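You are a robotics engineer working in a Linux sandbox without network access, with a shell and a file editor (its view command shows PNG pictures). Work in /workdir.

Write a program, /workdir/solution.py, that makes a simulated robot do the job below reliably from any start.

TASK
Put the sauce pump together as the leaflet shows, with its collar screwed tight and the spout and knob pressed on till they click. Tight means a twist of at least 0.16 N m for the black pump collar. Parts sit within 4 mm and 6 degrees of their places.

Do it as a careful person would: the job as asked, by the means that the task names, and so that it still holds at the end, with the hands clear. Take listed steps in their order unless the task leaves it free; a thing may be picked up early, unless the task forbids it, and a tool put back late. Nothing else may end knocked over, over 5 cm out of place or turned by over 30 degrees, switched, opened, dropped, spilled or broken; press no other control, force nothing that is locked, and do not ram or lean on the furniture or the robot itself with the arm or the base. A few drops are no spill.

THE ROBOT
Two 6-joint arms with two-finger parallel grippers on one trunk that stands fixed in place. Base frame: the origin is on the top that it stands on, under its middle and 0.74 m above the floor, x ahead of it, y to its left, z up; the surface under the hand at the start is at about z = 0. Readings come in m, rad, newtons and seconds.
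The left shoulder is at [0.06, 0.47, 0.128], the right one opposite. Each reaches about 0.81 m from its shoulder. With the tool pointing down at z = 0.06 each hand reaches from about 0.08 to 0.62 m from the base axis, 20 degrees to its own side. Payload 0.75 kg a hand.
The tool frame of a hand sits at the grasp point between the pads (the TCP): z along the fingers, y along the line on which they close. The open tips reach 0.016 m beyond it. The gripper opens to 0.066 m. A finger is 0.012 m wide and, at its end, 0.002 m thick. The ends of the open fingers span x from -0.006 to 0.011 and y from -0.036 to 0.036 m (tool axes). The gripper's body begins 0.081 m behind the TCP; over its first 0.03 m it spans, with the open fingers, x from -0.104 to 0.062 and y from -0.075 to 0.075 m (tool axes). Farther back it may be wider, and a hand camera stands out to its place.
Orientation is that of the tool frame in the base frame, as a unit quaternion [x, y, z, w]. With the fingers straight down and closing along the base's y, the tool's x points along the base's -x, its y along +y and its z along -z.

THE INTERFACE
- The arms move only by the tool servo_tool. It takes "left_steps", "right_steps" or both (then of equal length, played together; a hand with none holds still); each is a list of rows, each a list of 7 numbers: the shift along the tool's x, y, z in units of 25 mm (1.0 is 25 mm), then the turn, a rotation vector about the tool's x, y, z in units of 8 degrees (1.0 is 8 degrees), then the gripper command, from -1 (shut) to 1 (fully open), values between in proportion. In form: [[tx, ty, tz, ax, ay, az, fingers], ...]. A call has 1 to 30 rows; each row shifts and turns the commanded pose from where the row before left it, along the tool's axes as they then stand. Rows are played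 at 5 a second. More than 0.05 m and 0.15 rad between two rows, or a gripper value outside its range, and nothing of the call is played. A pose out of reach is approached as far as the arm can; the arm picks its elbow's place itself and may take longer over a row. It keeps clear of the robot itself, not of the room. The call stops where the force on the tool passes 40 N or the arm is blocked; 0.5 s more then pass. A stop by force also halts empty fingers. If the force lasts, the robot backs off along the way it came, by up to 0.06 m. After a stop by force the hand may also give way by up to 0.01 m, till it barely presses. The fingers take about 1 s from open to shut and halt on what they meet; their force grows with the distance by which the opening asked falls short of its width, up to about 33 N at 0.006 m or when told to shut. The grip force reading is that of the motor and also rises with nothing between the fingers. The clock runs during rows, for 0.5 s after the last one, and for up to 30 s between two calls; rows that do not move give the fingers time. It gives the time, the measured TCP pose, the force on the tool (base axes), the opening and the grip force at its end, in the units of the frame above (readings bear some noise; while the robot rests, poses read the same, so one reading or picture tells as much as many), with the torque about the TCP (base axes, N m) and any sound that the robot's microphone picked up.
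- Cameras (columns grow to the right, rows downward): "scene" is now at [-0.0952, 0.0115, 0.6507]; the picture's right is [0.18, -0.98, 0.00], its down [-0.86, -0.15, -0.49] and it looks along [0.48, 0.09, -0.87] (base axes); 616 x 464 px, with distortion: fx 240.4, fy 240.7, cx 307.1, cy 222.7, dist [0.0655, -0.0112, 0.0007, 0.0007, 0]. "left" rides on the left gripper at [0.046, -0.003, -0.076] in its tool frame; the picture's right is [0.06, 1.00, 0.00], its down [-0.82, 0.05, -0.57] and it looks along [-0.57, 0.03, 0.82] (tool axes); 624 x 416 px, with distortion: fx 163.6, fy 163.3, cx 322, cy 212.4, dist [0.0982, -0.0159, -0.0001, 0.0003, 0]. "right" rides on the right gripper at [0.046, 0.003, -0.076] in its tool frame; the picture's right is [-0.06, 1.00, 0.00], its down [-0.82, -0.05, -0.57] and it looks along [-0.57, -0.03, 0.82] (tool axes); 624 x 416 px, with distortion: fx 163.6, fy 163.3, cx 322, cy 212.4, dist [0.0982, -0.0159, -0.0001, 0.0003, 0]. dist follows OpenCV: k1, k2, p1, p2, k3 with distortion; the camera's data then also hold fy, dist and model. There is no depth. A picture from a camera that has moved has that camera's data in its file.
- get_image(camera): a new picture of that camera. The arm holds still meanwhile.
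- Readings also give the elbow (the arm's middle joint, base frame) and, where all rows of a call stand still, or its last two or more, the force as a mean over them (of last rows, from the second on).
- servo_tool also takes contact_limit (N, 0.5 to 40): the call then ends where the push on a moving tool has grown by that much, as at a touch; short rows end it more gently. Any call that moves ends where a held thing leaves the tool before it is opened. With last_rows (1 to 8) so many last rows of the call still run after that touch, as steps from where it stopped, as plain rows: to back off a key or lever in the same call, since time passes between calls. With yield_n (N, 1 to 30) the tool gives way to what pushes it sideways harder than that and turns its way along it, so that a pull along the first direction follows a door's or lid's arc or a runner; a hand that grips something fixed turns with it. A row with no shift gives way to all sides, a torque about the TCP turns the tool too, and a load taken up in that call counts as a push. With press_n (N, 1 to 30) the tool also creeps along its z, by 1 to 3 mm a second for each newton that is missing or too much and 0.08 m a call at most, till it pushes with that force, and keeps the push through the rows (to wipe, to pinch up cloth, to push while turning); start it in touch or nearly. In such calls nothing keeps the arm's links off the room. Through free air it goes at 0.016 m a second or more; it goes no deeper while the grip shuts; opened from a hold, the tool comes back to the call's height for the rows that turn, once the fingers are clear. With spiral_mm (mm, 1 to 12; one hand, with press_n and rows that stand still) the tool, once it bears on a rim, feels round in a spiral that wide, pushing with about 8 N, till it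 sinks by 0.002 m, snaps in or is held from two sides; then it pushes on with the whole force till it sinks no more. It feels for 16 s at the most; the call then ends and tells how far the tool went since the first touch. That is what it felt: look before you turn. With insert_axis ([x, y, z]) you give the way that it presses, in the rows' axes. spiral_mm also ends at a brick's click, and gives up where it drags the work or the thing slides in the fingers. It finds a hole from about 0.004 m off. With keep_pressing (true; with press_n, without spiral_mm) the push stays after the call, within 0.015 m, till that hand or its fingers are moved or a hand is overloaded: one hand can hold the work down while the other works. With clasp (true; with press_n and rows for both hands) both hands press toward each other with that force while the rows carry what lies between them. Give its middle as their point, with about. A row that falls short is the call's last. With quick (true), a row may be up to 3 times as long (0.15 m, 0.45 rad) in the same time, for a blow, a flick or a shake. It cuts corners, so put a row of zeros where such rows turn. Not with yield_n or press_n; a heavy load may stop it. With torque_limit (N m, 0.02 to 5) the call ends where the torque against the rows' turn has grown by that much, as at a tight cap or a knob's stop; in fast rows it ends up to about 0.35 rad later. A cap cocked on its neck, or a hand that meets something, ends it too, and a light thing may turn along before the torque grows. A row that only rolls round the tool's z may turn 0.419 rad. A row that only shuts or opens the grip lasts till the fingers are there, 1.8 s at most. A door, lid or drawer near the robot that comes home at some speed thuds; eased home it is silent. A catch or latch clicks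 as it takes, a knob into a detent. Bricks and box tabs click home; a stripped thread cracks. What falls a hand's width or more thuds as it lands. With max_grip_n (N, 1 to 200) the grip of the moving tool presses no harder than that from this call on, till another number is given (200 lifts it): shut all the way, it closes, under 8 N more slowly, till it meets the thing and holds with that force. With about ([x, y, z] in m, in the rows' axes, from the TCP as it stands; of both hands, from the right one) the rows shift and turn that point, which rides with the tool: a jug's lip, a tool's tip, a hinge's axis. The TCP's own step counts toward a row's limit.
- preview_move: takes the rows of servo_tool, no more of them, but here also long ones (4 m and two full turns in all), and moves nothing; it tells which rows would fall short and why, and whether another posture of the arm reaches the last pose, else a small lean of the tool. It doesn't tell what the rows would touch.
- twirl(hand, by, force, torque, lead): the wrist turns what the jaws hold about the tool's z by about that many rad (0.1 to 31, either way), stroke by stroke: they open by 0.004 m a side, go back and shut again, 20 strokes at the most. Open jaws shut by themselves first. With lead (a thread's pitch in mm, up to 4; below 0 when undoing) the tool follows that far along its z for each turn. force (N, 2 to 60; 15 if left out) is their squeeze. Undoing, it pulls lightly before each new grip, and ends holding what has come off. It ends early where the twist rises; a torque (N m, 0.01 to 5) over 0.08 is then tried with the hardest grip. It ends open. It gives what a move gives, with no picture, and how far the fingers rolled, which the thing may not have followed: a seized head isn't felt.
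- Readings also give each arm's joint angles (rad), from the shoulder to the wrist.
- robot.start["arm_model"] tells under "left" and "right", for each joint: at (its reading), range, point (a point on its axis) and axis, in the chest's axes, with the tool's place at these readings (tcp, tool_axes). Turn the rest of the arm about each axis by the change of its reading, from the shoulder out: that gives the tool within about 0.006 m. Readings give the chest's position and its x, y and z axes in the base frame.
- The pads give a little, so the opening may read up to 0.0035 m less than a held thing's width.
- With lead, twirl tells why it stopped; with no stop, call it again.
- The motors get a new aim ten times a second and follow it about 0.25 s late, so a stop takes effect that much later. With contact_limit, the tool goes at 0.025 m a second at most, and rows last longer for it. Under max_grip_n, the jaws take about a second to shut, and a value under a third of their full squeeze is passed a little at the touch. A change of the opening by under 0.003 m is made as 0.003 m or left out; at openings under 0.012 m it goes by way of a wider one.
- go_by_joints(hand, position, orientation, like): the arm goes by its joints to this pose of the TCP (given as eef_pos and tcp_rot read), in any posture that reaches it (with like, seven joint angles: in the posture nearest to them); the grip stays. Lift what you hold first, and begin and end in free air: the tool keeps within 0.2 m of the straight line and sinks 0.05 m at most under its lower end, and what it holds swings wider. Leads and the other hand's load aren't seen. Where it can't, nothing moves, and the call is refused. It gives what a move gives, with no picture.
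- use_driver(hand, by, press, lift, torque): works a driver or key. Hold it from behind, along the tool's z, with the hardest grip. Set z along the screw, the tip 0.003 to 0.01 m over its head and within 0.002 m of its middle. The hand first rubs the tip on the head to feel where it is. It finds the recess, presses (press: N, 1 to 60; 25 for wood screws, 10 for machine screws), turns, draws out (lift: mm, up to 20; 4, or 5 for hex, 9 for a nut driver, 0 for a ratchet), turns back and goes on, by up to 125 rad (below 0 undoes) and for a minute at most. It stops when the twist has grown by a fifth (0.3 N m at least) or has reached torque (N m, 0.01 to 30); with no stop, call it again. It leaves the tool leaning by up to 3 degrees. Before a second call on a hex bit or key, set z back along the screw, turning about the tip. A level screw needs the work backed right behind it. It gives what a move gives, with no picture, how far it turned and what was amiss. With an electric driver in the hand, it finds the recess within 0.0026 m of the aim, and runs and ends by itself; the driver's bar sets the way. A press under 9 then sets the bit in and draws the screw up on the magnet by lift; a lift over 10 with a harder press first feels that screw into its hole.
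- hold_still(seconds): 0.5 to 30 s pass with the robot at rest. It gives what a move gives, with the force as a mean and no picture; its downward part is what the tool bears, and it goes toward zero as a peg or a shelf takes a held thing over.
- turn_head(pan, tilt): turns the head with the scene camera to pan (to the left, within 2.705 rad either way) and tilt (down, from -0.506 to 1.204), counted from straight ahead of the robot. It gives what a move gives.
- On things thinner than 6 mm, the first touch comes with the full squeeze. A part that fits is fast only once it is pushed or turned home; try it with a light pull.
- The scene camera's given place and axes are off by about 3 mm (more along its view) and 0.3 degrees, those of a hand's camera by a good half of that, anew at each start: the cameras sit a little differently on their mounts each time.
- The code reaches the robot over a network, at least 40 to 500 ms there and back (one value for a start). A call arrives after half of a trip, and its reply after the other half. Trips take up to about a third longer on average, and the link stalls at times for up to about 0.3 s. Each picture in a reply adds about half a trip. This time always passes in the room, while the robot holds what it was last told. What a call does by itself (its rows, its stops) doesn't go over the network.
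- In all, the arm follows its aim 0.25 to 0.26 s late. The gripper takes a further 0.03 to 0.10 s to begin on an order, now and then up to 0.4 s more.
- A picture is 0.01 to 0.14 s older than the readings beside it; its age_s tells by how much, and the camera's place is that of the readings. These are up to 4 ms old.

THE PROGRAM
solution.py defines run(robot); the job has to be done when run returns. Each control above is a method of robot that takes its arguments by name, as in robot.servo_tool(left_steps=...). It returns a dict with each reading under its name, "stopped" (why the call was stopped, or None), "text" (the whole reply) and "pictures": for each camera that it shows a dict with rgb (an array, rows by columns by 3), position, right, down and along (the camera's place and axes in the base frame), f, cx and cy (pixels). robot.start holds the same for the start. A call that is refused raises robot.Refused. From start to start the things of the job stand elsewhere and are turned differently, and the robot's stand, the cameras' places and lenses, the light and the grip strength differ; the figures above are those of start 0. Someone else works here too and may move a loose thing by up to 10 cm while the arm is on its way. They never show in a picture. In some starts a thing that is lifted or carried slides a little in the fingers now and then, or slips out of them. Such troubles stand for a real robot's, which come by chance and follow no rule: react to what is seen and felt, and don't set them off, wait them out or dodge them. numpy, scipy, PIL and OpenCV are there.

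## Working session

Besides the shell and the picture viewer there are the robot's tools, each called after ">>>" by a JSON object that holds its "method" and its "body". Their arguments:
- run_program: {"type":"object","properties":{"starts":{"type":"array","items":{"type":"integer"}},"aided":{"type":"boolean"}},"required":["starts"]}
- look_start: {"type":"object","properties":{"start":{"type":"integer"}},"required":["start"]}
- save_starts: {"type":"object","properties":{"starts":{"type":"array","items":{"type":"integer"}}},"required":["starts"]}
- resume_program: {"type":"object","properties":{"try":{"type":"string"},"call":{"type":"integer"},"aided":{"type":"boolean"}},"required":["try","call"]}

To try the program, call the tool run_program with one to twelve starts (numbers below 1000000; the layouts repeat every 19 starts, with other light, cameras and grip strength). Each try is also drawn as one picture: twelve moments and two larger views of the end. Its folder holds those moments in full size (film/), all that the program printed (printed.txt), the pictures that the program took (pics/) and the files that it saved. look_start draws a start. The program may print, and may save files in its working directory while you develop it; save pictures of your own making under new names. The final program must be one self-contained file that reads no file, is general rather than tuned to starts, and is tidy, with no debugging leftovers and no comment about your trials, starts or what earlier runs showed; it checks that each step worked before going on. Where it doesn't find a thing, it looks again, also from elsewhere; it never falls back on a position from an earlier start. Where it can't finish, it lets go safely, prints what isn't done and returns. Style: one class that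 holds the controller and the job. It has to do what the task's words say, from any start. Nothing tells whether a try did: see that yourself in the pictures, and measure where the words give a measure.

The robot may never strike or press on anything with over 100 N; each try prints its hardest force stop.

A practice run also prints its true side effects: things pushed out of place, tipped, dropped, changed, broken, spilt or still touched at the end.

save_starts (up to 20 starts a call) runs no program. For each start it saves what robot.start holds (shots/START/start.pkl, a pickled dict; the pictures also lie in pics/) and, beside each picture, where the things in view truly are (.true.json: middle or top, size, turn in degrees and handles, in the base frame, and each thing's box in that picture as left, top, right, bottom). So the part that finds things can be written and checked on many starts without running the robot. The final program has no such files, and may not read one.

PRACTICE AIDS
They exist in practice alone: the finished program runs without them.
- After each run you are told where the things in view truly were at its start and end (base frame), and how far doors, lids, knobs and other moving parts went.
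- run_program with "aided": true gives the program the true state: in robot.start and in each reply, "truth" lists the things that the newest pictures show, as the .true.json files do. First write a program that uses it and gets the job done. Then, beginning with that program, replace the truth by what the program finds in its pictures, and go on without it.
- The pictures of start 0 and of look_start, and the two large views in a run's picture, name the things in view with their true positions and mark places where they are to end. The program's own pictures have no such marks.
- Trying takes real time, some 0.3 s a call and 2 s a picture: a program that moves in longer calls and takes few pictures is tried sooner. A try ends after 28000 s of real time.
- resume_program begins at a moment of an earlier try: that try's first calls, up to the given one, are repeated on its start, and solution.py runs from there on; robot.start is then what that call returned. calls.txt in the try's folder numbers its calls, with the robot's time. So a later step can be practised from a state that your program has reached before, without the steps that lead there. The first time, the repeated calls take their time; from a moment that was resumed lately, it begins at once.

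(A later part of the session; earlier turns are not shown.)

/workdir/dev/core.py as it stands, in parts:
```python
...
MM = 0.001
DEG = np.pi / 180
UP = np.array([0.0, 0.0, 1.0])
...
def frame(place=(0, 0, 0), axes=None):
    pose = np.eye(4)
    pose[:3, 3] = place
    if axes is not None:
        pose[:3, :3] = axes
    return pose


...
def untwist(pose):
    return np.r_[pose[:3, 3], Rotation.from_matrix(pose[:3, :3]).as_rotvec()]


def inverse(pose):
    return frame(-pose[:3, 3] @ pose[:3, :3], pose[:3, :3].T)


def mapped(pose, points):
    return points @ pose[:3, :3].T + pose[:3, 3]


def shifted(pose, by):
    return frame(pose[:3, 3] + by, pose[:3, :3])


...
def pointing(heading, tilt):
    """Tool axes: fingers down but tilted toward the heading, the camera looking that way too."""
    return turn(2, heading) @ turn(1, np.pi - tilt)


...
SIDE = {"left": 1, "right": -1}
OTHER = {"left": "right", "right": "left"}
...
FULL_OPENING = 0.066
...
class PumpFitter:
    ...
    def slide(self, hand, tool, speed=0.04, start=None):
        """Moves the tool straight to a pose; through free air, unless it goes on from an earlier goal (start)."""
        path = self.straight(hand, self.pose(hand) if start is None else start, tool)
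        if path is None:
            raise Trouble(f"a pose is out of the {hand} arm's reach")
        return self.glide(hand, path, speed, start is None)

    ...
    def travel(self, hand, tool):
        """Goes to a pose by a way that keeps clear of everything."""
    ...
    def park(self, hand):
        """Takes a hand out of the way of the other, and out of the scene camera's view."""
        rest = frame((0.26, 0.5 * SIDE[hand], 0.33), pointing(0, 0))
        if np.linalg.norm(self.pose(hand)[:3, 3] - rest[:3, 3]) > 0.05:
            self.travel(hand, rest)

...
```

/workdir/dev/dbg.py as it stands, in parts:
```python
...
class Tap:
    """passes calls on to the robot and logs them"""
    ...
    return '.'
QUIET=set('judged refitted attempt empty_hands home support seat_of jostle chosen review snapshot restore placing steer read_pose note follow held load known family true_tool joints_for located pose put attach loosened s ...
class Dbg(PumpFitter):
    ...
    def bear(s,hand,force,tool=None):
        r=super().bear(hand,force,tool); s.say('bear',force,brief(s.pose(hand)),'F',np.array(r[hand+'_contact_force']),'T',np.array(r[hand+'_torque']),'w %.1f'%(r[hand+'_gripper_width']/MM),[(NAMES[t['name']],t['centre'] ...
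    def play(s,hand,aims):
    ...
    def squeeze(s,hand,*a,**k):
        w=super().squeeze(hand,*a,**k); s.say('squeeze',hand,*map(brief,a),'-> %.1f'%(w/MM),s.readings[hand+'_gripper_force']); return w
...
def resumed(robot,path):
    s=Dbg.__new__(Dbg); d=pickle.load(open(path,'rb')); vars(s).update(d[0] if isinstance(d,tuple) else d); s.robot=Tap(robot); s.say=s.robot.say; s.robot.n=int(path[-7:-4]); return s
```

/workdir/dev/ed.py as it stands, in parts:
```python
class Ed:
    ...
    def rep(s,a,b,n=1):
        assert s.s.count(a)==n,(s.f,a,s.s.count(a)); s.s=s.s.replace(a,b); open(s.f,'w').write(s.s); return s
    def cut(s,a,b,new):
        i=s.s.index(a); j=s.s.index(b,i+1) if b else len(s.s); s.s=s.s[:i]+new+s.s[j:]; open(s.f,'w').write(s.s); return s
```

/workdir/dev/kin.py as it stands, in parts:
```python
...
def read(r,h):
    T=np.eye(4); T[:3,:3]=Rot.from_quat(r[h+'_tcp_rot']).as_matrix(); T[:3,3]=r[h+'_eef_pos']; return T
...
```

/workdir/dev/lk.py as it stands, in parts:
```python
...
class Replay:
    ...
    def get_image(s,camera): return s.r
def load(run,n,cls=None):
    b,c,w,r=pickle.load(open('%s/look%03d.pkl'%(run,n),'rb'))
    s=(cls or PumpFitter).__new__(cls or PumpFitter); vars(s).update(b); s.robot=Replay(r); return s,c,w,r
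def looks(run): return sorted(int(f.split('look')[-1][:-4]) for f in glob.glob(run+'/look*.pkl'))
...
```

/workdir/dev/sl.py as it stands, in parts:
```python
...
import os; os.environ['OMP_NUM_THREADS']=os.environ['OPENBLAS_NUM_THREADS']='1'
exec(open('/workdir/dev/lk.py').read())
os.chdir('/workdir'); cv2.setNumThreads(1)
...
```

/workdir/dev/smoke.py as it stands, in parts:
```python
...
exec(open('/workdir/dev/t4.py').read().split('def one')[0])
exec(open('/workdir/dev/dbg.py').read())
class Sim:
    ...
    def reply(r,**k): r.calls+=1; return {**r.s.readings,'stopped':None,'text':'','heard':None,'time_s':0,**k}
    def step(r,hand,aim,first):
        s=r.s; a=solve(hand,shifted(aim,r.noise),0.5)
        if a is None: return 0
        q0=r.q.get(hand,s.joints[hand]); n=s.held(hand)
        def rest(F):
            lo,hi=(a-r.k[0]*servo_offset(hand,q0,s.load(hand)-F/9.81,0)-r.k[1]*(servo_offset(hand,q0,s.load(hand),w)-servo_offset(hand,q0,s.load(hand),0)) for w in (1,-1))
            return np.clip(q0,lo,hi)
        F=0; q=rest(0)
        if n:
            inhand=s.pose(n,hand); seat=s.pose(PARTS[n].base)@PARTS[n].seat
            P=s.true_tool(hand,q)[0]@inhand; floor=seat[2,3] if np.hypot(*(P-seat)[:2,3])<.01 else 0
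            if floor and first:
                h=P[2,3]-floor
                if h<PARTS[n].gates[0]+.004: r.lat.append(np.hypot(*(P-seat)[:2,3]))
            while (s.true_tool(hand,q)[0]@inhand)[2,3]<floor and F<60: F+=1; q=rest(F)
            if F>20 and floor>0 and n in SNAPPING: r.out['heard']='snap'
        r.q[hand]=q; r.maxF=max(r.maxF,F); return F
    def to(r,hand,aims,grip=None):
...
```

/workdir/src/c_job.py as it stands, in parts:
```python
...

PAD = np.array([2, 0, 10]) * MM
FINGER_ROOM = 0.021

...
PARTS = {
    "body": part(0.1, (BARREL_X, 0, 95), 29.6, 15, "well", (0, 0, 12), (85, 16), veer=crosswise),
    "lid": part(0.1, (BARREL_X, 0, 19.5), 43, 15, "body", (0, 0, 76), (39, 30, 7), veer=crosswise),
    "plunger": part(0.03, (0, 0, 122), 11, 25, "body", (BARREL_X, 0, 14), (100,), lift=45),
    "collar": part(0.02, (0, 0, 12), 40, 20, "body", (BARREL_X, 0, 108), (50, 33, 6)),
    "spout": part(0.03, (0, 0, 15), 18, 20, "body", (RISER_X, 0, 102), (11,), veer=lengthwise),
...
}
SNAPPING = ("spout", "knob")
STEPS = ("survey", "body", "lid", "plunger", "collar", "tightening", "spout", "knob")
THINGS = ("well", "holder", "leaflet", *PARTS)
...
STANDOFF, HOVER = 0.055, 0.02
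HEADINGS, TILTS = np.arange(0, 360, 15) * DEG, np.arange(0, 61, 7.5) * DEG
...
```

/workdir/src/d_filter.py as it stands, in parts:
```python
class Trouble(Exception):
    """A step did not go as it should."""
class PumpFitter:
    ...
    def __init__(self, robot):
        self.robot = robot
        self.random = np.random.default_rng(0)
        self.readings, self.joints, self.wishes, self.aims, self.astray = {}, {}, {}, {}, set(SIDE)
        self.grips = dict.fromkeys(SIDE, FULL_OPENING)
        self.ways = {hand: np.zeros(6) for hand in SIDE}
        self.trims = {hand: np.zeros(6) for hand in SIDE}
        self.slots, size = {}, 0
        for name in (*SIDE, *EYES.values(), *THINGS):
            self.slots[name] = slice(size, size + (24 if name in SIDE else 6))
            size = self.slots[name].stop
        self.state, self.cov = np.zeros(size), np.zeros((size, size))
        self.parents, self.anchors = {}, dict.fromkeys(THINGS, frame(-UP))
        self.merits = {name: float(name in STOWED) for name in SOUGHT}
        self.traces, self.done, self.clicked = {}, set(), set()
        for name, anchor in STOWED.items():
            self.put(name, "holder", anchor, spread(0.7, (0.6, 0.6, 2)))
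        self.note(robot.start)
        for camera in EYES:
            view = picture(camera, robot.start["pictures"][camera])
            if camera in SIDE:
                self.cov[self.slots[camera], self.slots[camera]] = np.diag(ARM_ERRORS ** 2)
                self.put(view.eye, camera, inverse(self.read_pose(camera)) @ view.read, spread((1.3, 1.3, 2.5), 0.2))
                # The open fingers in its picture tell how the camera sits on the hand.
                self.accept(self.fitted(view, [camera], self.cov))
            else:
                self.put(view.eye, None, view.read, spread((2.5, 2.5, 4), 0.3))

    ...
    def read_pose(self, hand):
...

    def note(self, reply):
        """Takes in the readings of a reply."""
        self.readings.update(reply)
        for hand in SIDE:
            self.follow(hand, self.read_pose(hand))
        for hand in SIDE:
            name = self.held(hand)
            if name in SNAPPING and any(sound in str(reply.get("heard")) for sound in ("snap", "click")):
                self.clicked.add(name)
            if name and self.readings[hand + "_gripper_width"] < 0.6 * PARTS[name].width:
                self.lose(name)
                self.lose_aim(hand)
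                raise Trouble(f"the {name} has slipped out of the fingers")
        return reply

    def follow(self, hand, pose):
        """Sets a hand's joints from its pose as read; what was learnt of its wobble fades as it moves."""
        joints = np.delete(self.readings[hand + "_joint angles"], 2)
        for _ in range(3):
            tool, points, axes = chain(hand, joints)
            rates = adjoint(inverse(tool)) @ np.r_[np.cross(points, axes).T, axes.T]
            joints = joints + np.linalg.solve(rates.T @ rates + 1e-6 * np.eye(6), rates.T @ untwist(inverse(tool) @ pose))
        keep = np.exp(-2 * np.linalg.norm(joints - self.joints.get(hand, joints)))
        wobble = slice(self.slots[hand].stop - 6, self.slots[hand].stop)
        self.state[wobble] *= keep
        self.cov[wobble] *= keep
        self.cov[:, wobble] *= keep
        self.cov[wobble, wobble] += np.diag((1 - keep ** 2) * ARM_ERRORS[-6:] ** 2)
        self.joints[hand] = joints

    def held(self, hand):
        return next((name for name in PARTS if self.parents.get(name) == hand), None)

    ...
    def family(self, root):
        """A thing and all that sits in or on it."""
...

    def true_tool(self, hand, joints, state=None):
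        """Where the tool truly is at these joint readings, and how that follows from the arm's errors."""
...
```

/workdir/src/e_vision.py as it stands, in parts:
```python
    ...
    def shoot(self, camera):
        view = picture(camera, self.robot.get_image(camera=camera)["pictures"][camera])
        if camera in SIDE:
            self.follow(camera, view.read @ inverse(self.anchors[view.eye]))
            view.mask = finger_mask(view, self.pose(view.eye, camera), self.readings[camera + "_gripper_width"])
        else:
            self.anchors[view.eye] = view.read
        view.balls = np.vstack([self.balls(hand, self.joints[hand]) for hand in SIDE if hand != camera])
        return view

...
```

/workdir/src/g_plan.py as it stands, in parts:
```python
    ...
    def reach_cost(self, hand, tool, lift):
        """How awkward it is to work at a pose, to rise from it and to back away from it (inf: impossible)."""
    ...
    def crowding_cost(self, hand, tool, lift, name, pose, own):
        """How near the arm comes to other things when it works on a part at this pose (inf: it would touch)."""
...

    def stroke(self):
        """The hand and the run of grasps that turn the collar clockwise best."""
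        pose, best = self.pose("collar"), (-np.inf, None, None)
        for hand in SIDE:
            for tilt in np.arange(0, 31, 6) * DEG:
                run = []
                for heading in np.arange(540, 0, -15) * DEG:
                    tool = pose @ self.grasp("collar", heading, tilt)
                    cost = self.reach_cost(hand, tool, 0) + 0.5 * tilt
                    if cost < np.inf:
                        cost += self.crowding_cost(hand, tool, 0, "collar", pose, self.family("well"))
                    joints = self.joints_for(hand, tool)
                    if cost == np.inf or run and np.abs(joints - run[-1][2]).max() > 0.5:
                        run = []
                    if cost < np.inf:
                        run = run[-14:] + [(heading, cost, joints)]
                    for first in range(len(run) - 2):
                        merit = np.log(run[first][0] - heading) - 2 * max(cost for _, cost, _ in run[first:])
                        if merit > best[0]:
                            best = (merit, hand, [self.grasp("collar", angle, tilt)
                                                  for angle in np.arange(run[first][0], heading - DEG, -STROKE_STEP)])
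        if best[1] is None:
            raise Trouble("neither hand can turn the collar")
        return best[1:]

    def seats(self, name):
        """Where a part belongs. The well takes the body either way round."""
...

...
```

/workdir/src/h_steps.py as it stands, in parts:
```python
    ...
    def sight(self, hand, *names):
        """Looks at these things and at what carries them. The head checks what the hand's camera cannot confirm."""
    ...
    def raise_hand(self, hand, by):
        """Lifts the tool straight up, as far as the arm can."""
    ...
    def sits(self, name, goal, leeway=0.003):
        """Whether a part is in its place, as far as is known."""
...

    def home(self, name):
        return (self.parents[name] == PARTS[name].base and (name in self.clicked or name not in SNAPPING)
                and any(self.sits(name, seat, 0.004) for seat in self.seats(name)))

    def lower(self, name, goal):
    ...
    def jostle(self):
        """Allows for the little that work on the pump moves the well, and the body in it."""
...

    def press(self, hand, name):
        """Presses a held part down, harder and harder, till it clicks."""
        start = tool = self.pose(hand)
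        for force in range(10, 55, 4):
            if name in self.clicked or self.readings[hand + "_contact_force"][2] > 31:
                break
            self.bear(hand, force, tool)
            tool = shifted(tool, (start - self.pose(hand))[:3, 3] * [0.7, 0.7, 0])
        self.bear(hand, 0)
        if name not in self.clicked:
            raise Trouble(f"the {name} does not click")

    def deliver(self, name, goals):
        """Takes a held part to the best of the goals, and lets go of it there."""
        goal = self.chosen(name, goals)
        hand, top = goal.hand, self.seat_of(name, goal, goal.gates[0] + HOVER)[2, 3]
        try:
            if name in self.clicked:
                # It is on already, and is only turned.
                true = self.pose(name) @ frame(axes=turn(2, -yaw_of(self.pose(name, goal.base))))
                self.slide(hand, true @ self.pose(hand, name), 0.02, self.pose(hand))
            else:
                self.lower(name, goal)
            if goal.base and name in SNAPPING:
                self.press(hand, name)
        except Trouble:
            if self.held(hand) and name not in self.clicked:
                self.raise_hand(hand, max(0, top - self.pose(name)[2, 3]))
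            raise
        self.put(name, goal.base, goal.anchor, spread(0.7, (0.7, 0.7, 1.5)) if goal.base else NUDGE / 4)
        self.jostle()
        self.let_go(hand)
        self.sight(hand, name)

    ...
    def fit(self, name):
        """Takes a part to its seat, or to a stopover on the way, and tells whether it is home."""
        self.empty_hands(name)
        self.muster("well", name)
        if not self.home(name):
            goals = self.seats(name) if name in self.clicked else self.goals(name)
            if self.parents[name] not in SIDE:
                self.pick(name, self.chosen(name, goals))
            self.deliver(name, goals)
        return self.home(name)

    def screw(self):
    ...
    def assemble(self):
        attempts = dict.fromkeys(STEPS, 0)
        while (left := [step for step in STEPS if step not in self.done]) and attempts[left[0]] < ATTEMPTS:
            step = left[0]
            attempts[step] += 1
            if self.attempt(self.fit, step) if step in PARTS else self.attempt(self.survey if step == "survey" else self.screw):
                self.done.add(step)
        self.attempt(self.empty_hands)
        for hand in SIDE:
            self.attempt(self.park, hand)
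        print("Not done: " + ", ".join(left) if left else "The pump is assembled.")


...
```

```bash
cd /workdir && python3 - <<'E'
exec(open('dev/ed.py').read())
Ed('src/c_job.py').rep('SNAPPING = ("spout", "knob")\n','# The parts that snap on, and how high their tops are.\nSNAPPING = {"spout": 0.030, "knob": 0.028}\n').rep("PAD = np.array([2, 0, 10]) * MM\n","PAD, FINGERTIP = np.array([2, 0, 10]) * MM, np.array([6, 0, 16.5]) * MM\n")
Ed('src/d_filter.py').rep('''        self.readings.update(reply)
        for hand in SIDE:
            self.follow(hand, self.read_pose(hand))
        for hand in SIDE:
            name = self.held(hand)
            if name in SNAPPING and any(sound in str(reply.get("heard")) for sound in ("snap", "click")):
                self.clicked.add(name)
''','''        self.readings.update(reply)
        self.listen(reply)
        for hand in SIDE:
            self.follow(hand, self.read_pose(hand))
        for hand in SIDE:
            name = self.held(hand)
''').rep('''    def follow(self, hand, pose):
''','''    def listen(self, reply):
        if self.step in SNAPPING and any(sound in str(reply.get("heard")) for sound in ("snap", "click")):
            self.clicked.add(self.step)
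        return reply

    def follow(self, hand, pose):
''').rep("self.traces, self.done, self.clicked = {}, set(), set()","self.traces, self.step, self.done, self.clicked = {}, None, set(), set()")
Ed('src/e_vision.py').rep('self.robot.get_image(camera=camera)["pictures"]','self.listen(self.robot.get_image(camera=camera))["pictures"]')
Ed('src/g_plan.py').rep('''    def stroke(self):
''','''    def touch(self, name):
        """The hand that can best press on a part's top with its fingertips, and its pose in the part's frame."""
        pose = self.pose(name)
        options = [(self.reach_cost(hand, pose @ touch, HOVER) + 3 * (tilt - 15 * DEG) ** 2
                    + 0.1 * np.linalg.norm(untwist(inverse(self.pose(hand)) @ pose @ touch)), hand, touch)
                   for heading in HEADINGS for tilt in TILTS[1:6] for hand in SIDE
                   for touch in [frame(SNAPPING[name] * UP, pointing(heading, tilt)) @ frame(-FINGERTIP)]]
        for cost, hand, touch in sorted(options, key=lambda option: option[0]):
            if cost + self.crowding_cost(hand, pose @ touch, HOVER, name, pose, self.family("well")) < np.inf:
                return hand, touch
        raise Trouble(f"neither hand can press on the {name}")

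    def stroke(self):
''')
Ed('src/h_steps.py').cut('    def press(self, hand, name):','    def deliver(','''    def press(self, name):
        """Presses on a part with shut fingers (a grip would slip), harder and harder, till it clicks."""
        hand, touch = self.touch(name)

        def tool(above):
            return shifted(self.pose(name) @ touch, above * UP)

        self.park(OTHER[hand])
        self.grips[hand] = 0
        self.travel(hand, tool(HOVER))
        self.sight(hand, name)
        for above in (0.01, 0.006, 0.003):
            self.slide(hand, tool(above), 0.02)
        aim = tool(0)
        for force in range(6, 59, 4):
            self.bear(hand, force, aim)
            off = (tool(0) - self.pose(hand))[:3, 3]
            if name in self.clicked or self.readings[hand + "_contact_force"][2] > 32 or off[2] > 0.005:
                break
            aim = shifted(aim, off * [0.7, 0.7, 0])
        self.bear(hand, 0)
        self.raise_hand(hand, 0.03)
        self.jostle()
        self.squeeze(hand, FULL_OPENING)
        self.sight(hand, name)

''').rep('''            if goal.base and name in SNAPPING:
                self.press(hand, name)
''','').rep('''    def home(self, name):
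        return (self.parents[name] == PARTS[name].base and (name in self.clicked or name not in SNAPPING)
                and any(self.sits(name, seat, 0.004) for seat in self.seats(name)))
''','''    def seated(self, name):
        return self.parents[name] == PARTS[name].base and any(self.sits(name, seat, 0.004) for seat in self.seats(name))
''').rep("        if not self.home(name):\n","        if not self.seated(name):\n").rep('''        return self.home(name)
''','''        if name in SNAPPING and name not in self.clicked and self.seated(name):
            self.press(name)
        return self.seated(name) and (name in self.clicked or name not in SNAPPING)
''').rep("            step = left[0]\n","            step = self.step = left[0]\n")
Ed('dev/dbg.py').rep("QUIET=set('judged","QUIET=set('listen seated judged").rep("in ('plunger',s.held(hand))","in ('plunger',s.step)").rep("s.robot=Tap(robot); s.say=s.robot.say; s.robot.n=","vars(s).setdefault('step',None); s.robot=Tap(robot); s.say=s.robot.say; s.robot.n=")
Ed('dev/lk.py').rep("s.robot=Replay(r);","s.robot=Replay(r); vars(s).setdefault('step',None);")
Ed('dev/smoke.py').rep('''            if F>20 and floor>0 and n in SNAPPING: r.out['heard']='snap'
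''','''        elif s.step in SNAPPING and s.parents.get(s.step)==PARTS[s.step].base and s.grips[hand]==0:
            top=mapped(s.pose(s.step),SNAPPING[s.step]*UP); tip=lambda: mapped(s.true_tool(hand,q)[0],FINGERTIP)
            while np.hypot(*(tip()-top)[:2])<.008 and tip()[2]<top[2] and F<60: F+=1; q=rest(F)
            if F>24: r.out['heard']='snap'
''')
E
dev/build.sh dev/tools.py dev/dbg.py dev/x2.py; python3 dev/smoke.py 0 5 9 13; grep "press spout" -A28 /tmp/smoke5/log.txt | sed 's/  */ /g' | cut -c1-150; grep -n "fit spout" runs/020_start43/log.txt | head -1; ls runs/020_start43/state33*
```

```text
(0, 323, 82, '11s', 'lat', array([0.7, 1.3, 2.6]), 'F', 44, 'stirs', 0)
(5, 320, 81, '12s', 'lat', array([0.7, 1.3, 1.7]), 'F', 39, 'stirs', 0)
(9, 355, 107, '19s', 'lat', array([0.8, 1.4, 2.4]), 'F', 60, 'stirs', 0)
(13, 318, 81, '11s', 'lat', array([0.6, 1.2, 1.9]), 'F', 34, 'stirs', 0)
The pump is assembled.
The pump is assembled.
The pump is assembled.
The pump is assembled.
540:334   601   fit spout
runs/020_start43/state330.pkl
runs/020_start43/state334.pkl
runs/020_start43/state335.pkl
```

```bash
cd /workdir && ls && wc -l src/*.py && cat dev/build.sh && cat dev/x2.py && cat dev/x3.py
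```

```text
dev
pics
runs
shots
solution.py
src
start0
  156 src/a_base.py
  323 src/b_shapes.py
   66 src/c_job.py
  166 src/d_filter.py
  274 src/e_vision.py
  187 src/f_motion.py
  160 src/g_plan.py
  318 src/h_steps.py
 1650 total
#!/bin/bash
# build.sh [extra files]: concatenates src (+ extras) into solution.py; dev/core.py is always the plain build
cd /workdir
cat src/*.py > dev/core.py
cat src/*.py "$@" > solution.py
python3 -c "import ast;ast.parse(open('/workdir/solution.py').read())"

def run(robot):
    s=Dbg(robot)
    try: s.assemble()
    except Exception as e: s.say(traceback.format_exc()); print('CRASH',repr(e))
    s.say('END',[(NAMES[t['name']],t['centre'],t['yaw'],t['tilt']) for t in s.robot.last.get('truth',[])])

def run(robot):
    s=resumed(robot,'/workdir/runs/014_start10/state357.pkl'); hand='right'
    s.look(hand,'knob')
    for f in (10,14,18,22,26,30,34,38,42,46):
        s.bear(hand,f)
        if s.clicks: break
    s.look(hand,'knob')
```

```bash
cd /workdir && cat src/h_steps.py
```

```text
    # ---------------------------------------------------------------------------------- seeking

    def missing(self):
        return [name for name in SOUGHT if self.merits[name] < CERTAIN and self.parents.get(name) not in SIDE]

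    def seek(self, view, everywhere=False):
        """Seeks in a picture what is missing: round its last place, if it had one."""
        for name in self.missing():
            self.find(view, name, WORKTOP if everywhere or name not in self.traces else (*self.traces[name][:2], 0.14))

    def survey(self):
        """Finds everything, and lets both hands look round so that their errors become known."""
        for hand in SIDE:
            self.park(hand)
        for pan, tilt in GAZES:
            if self.missing():
                self.note(self.robot.turn_head(pan=pan, tilt=tilt))
                self.seek(self.look("scene"), True)
        self.note(self.robot.turn_head(pan=GAZES[0][0], tilt=GAZES[0][1]))
        for hand, side in SIDE.items():
            for x, y, z, heading, tilt in LOOKOUTS:
                self.travel(hand, frame((x, side * y, z), pointing(side * heading * DEG, tilt * DEG)))
                self.seek(self.look(hand), True)
            self.park(hand)
        return True

    def muster(self, *needed):
        """Makes sure that the places of these things are known."""
        self.review(self.look("scene"))
        for camera in (*SIDE, "scene"):
            if set(needed) - set(self.known()):
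                self.seek(self.look(camera))
        if set(needed) - set(self.known()):
            self.survey()
        for name in set(needed) - set(self.known()):
            raise Trouble(f"the {name} was not found")

    def review(self, view, but=()):
        """Follows the things on the table that a picture shows to have been moved."""
        for name in self.known():
            if self.parents[name] is None and name not in but and self.support(view, name) < AMISS:
                self.doubt(name)
                self.find(view, name, (*self.traces[name][:2], 0.14))

    def sight(self, hand, *names):
        """Looks at these things and at what carries them. The head checks what the hand's camera cannot confirm."""
        watched = list(dict.fromkeys(thing for name in names for thing in (self.root(name), name)))
        view = self.look(hand, *watched)
        supports = np.array([self.support(view, name) for name in watched])
        self.review(view, watched)
        if np.isnan(supports[0]) or np.any(supports < AMISS):
            view = self.look("scene", *watched)
            supports = np.fmax(supports, [self.support(view, name) - 0.1 for name in watched])
        for name, support in zip(watched, supports):
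            if support < AMISS and (self.parents[name] is None or self.family(name) == [name]):
                if self.parents[name] in SIDE:
                    self.cov = self.loosened(name)
                else:
                    self.lose(name)
                raise Trouble(f"the {name} is not where it was expected")

    # ------------------------------------------------------------------------------------ steps

    def approach(self, hand, name, grasp):
        """Brings the open fingers round a part, looking on the way."""
        self.grips[hand] = PARTS[name].opening

        def tool(back):
            return self.pose(name) @ grasp @ frame(-back * UP)

        self.park(OTHER[hand])
        self.travel(hand, tool(STANDOFF))
        self.sight(hand, name)
        self.slide(hand, tool(0.028))
        self.sight(hand, name)
        self.slide(hand, tool(0.006))
        for _ in range(3):
            self.slide(hand, tool(0))
            self.sight(hand, name)
            if np.linalg.norm((tool(0) - self.pose(hand))[:3, 3]) < 0.002:
                break

    def close_on(self, hand, name):
        if not -0.006 < self.squeeze(hand, 0) - PARTS[name].width < 0.003:
            raise Trouble(f"the fingers missed the {name}")

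    def let_go(self, hand):
        self.bear(hand, 0)
        self.squeeze(hand, min(self.readings[hand + "_gripper_width"] + FINGER_ROOM, FULL_OPENING))
        self.slide(hand, self.pose(hand) @ frame(-STANDOFF * UP), start=self.pose(hand))

    def raise_hand(self, hand, by):
        """Lifts the tool straight up, as far as the arm can."""
        start = self.pose(hand)
        for share in (1, 0.75, 0.5, 0.25):
            path = self.straight(hand, start, shifted(start, share * by * UP))
            if path:
                self.glide(hand, path, 0.04, False)
                break

    def pick(self, name, way):
        self.approach(way.hand, name, way.grasp)
        self.close_on(way.hand, name)
        self.attach(name, way.hand)
        self.cov = self.loosened(name, spread((1, 2, 0.7), (1.5, 1.5, 2)))
        if name not in self.clicked:
            self.raise_hand(way.hand, way.lift)
        self.look(way.hand, name)

    def seat_of(self, name, goal, level=0.0):
        """The pose of a part at this height over its goal. The lid's lip has to meet the well, however the body stands."""
        lip = name == "lid" and goal.base and level < 0.013
        base = self.pose("well") @ self.anchors["body"] if lip else self.pose(goal.base)
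        return shifted(base @ goal.anchor, level * UP)

    def sits(self, name, goal, leeway=0.003):
        """Whether a part is in its place, as far as is known."""
        off, model = inverse(self.seat_of(name, goal)) @ self.pose(name), SHAPES[name]
        misses = [abs(yaw_of(off)) * model.radius * bool(model.period) / 1.5]
        if name not in self.clicked:
            misses += [np.linalg.norm(off[:2, 3]) / 2, off[2, 3], lean_of(off) * model.radius]
        return max(misses) < leeway

    def seated(self, name):
        return self.parents[name] == PARTS[name].base and any(self.sits(name, seat, 0.004) for seat in self.seats(name))

    def lower(self, name, goal):
        """Carries a held part over its place and lowers it till it is in, with a look before each gate.
        Where it catches, it is stirred, or lifted and aimed anew."""
        hand, gates, planned = goal.hand, list(goal.gates), self.pose(name, goal.hand)

        def check():
            self.sight(hand, goal.base or name, name)
            if np.linalg.norm(untwist(inverse(planned) @ self.pose(name, hand)) / spread(8, 8)) > 1:
                raise Trouble(f"the {name} has slid in the fingers")

        def tool(level):
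            return self.seat_of(name, goal, level) @ self.pose(hand, name)

        def height():
            return (self.pose(name) - self.seat_of(name, goal))[2, 3]

        level, catches = gates[0] + 0.015, 0
        self.park(OTHER[hand])
        self.travel(hand, tool(gates[0] + HOVER))
        check()
        # The hand's camera tells little of a slide along its own line of sight.
        self.look("scene", name)
        self.slide(hand, tool(level))
        aim = tool(level)
        while name not in self.clicked:
            if gates and level < gates[0] + 0.008:
                del gates[0]
                check()
                for _ in range(4):
                    if np.linalg.norm((self.pose(name) - self.seat_of(name, goal, level))[:2, 3]) > 0.0006:
                        self.trace(hand, [aim, aim := tool(level)], 0.02)
                        self.steer(hand, tool(level))
            before, level = height(), level - 0.004
            self.trace(hand, [aim, aim := tool(level)], 0.02)
            sunk = before - height()
            self.steer(hand, tool(level if sunk > 0.003 else height()))
            # The arm itself may stick for a step, so a stall counts after two, unless at the seat or with a push.
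            borne = height() < 0.003 or self.readings[hand + "_contact_force"][2] > 6
            if height() > -0.006 and height() - level < (0.011 if sunk > 0.0015 else 0.003 if borne else 0.007):
                continue
            self.look(hand, name)
            if height() > -0.006 and self.sits(name, goal):
                break
            catches += 1
            if catches > 6 or height() < -0.006:
                raise Trouble(f"the {name} does not go into its place")
            if catches % 2 and height() > 0.002:
                self.trace(hand, [aim, aim := shifted(aim, ((self.pose(hand) - aim)[2, 3] - 0.003) * UP)], 0.02)
                self.stir(hand, aim, self.pose(name), 0.003 + 0.0004 * catches, 1.5 * DEG * bool(SHAPES[name].period))
                level = height() - 0.001
            else:
                level = height() + 0.011
                gates.insert(0, level - 0.011)
                self.trace(hand, [aim, aim := tool(level)], 0.02)
            self.jostle()

    def jostle(self):
        """Allows for the little that work on the pump moves the well, and the body in it."""
        for name, play in PLAY.items():
            if name in self.family("well"):
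                self.cov = self.loosened(name, play)

    def press(self, name):
        """Presses on a part with shut fingers (a grip would slip), harder and harder, till it clicks."""
        hand, touch = self.touch(name)

        def tool(above):
            return shifted(self.pose(name) @ touch, above * UP)

        self.park(OTHER[hand])
        self.grips[hand] = 0
        self.travel(hand, tool(HOVER))
        self.sight(hand, name)
        for above in (0.01, 0.006, 0.003):
            self.slide(hand, tool(above), 0.02)
        aim = tool(0)
        for force in range(6, 59, 4):
            self.bear(hand, force, aim)
            off = (tool(0) - self.pose(hand))[:3, 3]
            if name in self.clicked or self.readings[hand + "_contact_force"][2] > 32 or off[2] > 0.005:
                break
            aim = shifted(aim, off * [0.7, 0.7, 0])
        self.bear(hand, 0)
        self.raise_hand(hand, 0.03)
        self.jostle()
        self.squeeze(hand, FULL_OPENING)
        self.sight(hand, name)

    def deliver(self, name, goals):
        """Takes a held part to the best of the goals, and lets go of it there."""
        goal = self.chosen(name, goals)
        hand, top = goal.hand, self.seat_of(name, goal, goal.gates[0] + HOVER)[2, 3]
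        try:
            if name in self.clicked:
                # It is on already, and is only turned.
                true = self.pose(name) @ frame(axes=turn(2, -yaw_of(self.pose(name, goal.base))))
                self.slide(hand, true @ self.pose(hand, name), 0.02, self.pose(hand))
            else:
                self.lower(name, goal)
        except Trouble:
            if self.held(hand) and name not in self.clicked:
                self.raise_hand(hand, max(0, top - self.pose(name)[2, 3]))
            raise
        self.put(name, goal.base, goal.anchor, spread(0.7, (0.7, 0.7, 1.5)) if goal.base else NUDGE / 4)
        self.jostle()
        self.let_go(hand)
        self.sight(hand, name)

    def empty_hands(self, but=None):
        for name in filter(None, map(self.held, SIDE)):
            if name != but:
                self.deliver(name, self.seats(name) if name in self.clicked else self.stopovers(name))

    def fit(self, name):
        """Takes a part to its seat, or to a stopover on the way, and tells whether it is home."""
        self.empty_hands(name)
        self.muster("well", name)
        if not self.seated(name):
            goals = self.seats(name) if name in self.clicked else self.goals(name)
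            if self.parents[name] not in SIDE:
                self.pick(name, self.chosen(name, goals))
            self.deliver(name, goals)
        if name in SNAPPING and name not in self.clicked and self.seated(name):
            self.press(name)
        return self.seated(name) and (name in self.clicked or name not in SNAPPING)

    def screw(self):
        """Turns the collar down its thread, stroke by stroke, and tells whether it is tight and home."""
        self.muster("well")
        hand, grasps = self.stroke()
        self.approach(hand, "collar", grasps[0])
        turned, bottom = 0.0, PARTS["collar"].seat[2, 3] - THREAD_LENGTH
        while turned < 1.5 * THREAD_LENGTH / THREAD_LEAD:
            self.close_on(hand, "collar")
            tools = [shifted(self.pose("collar") @ grasp, -THREAD_LEAD * STROKE_STEP * count * UP)
                     for count, grasp in enumerate(grasps)]
            count, tight = 0, False
            while count < len(tools) - 1 and not tight:
                # The steps are short once the twist begins to rise.
                steps = 1 if self.twist_on(hand) > 0.17 else 5
                self.trace(hand, tools[count:count + steps + 1], 0.1)
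                count, tight = min(count + steps, len(tools) - 1), self.twist_on(hand) > TIGHT
            turned += count * STROKE_STEP
            sunk = min(THREAD_LEAD * count * STROKE_STEP, self.anchors["collar"][2, 3] - bottom)
            self.anchors["collar"] = shifted(self.anchors["collar"], -sunk * UP)
            self.cov = self.loosened("collar", spread((0.1, 0.1, 0.5), 0.1))
            self.jostle()
            if tight:
                break
            self.squeeze(hand, PARTS["collar"].opening)
            self.trace(hand, [self.pose("collar") @ grasp for grasp in grasps[::-1]], 0.2, True)
            self.sight(hand, "collar")
            self.slide(hand, self.pose("collar") @ grasps[0])
        self.let_go(hand)
        self.sight(hand, "collar")
        return tight and self.pose("collar", "body")[2, 3] < bottom + 0.0035

    def back_off(self):
        """After a setback, empty hands open and rise out of the work."""
        for hand in SIDE:
            if not self.held(hand):
                if not self.grips[hand]:
                    self.let_go(hand)
                if self.pose(hand)[2, 3] < 0.22:
                    self.raise_hand(hand, 0.06)

    def attempt(self, step, *arguments):
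        """Runs a step; after a setback the hands back off."""
        try:
            return step(*arguments)
        except (Trouble, self.robot.Refused) as trouble:
            print("Setback:", trouble)
            if step != self.back_off:
                self.attempt(self.back_off)
            return False

    def assemble(self):
        attempts = dict.fromkeys(STEPS, 0)
        while (left := [step for step in STEPS if step not in self.done]) and attempts[left[0]] < ATTEMPTS:
            step = self.step = left[0]
            attempts[step] += 1
            if self.attempt(self.fit, step) if step in PARTS else self.attempt(self.survey if step == "survey" else self.screw):
                self.done.add(step)
        self.attempt(self.empty_hands)
        for hand in SIDE:
            self.attempt(self.park, hand)
        print("Not done: " + ", ".join(left) if left else "The pump is assembled.")


def run(robot):
    PumpFitter(robot).assemble()
```

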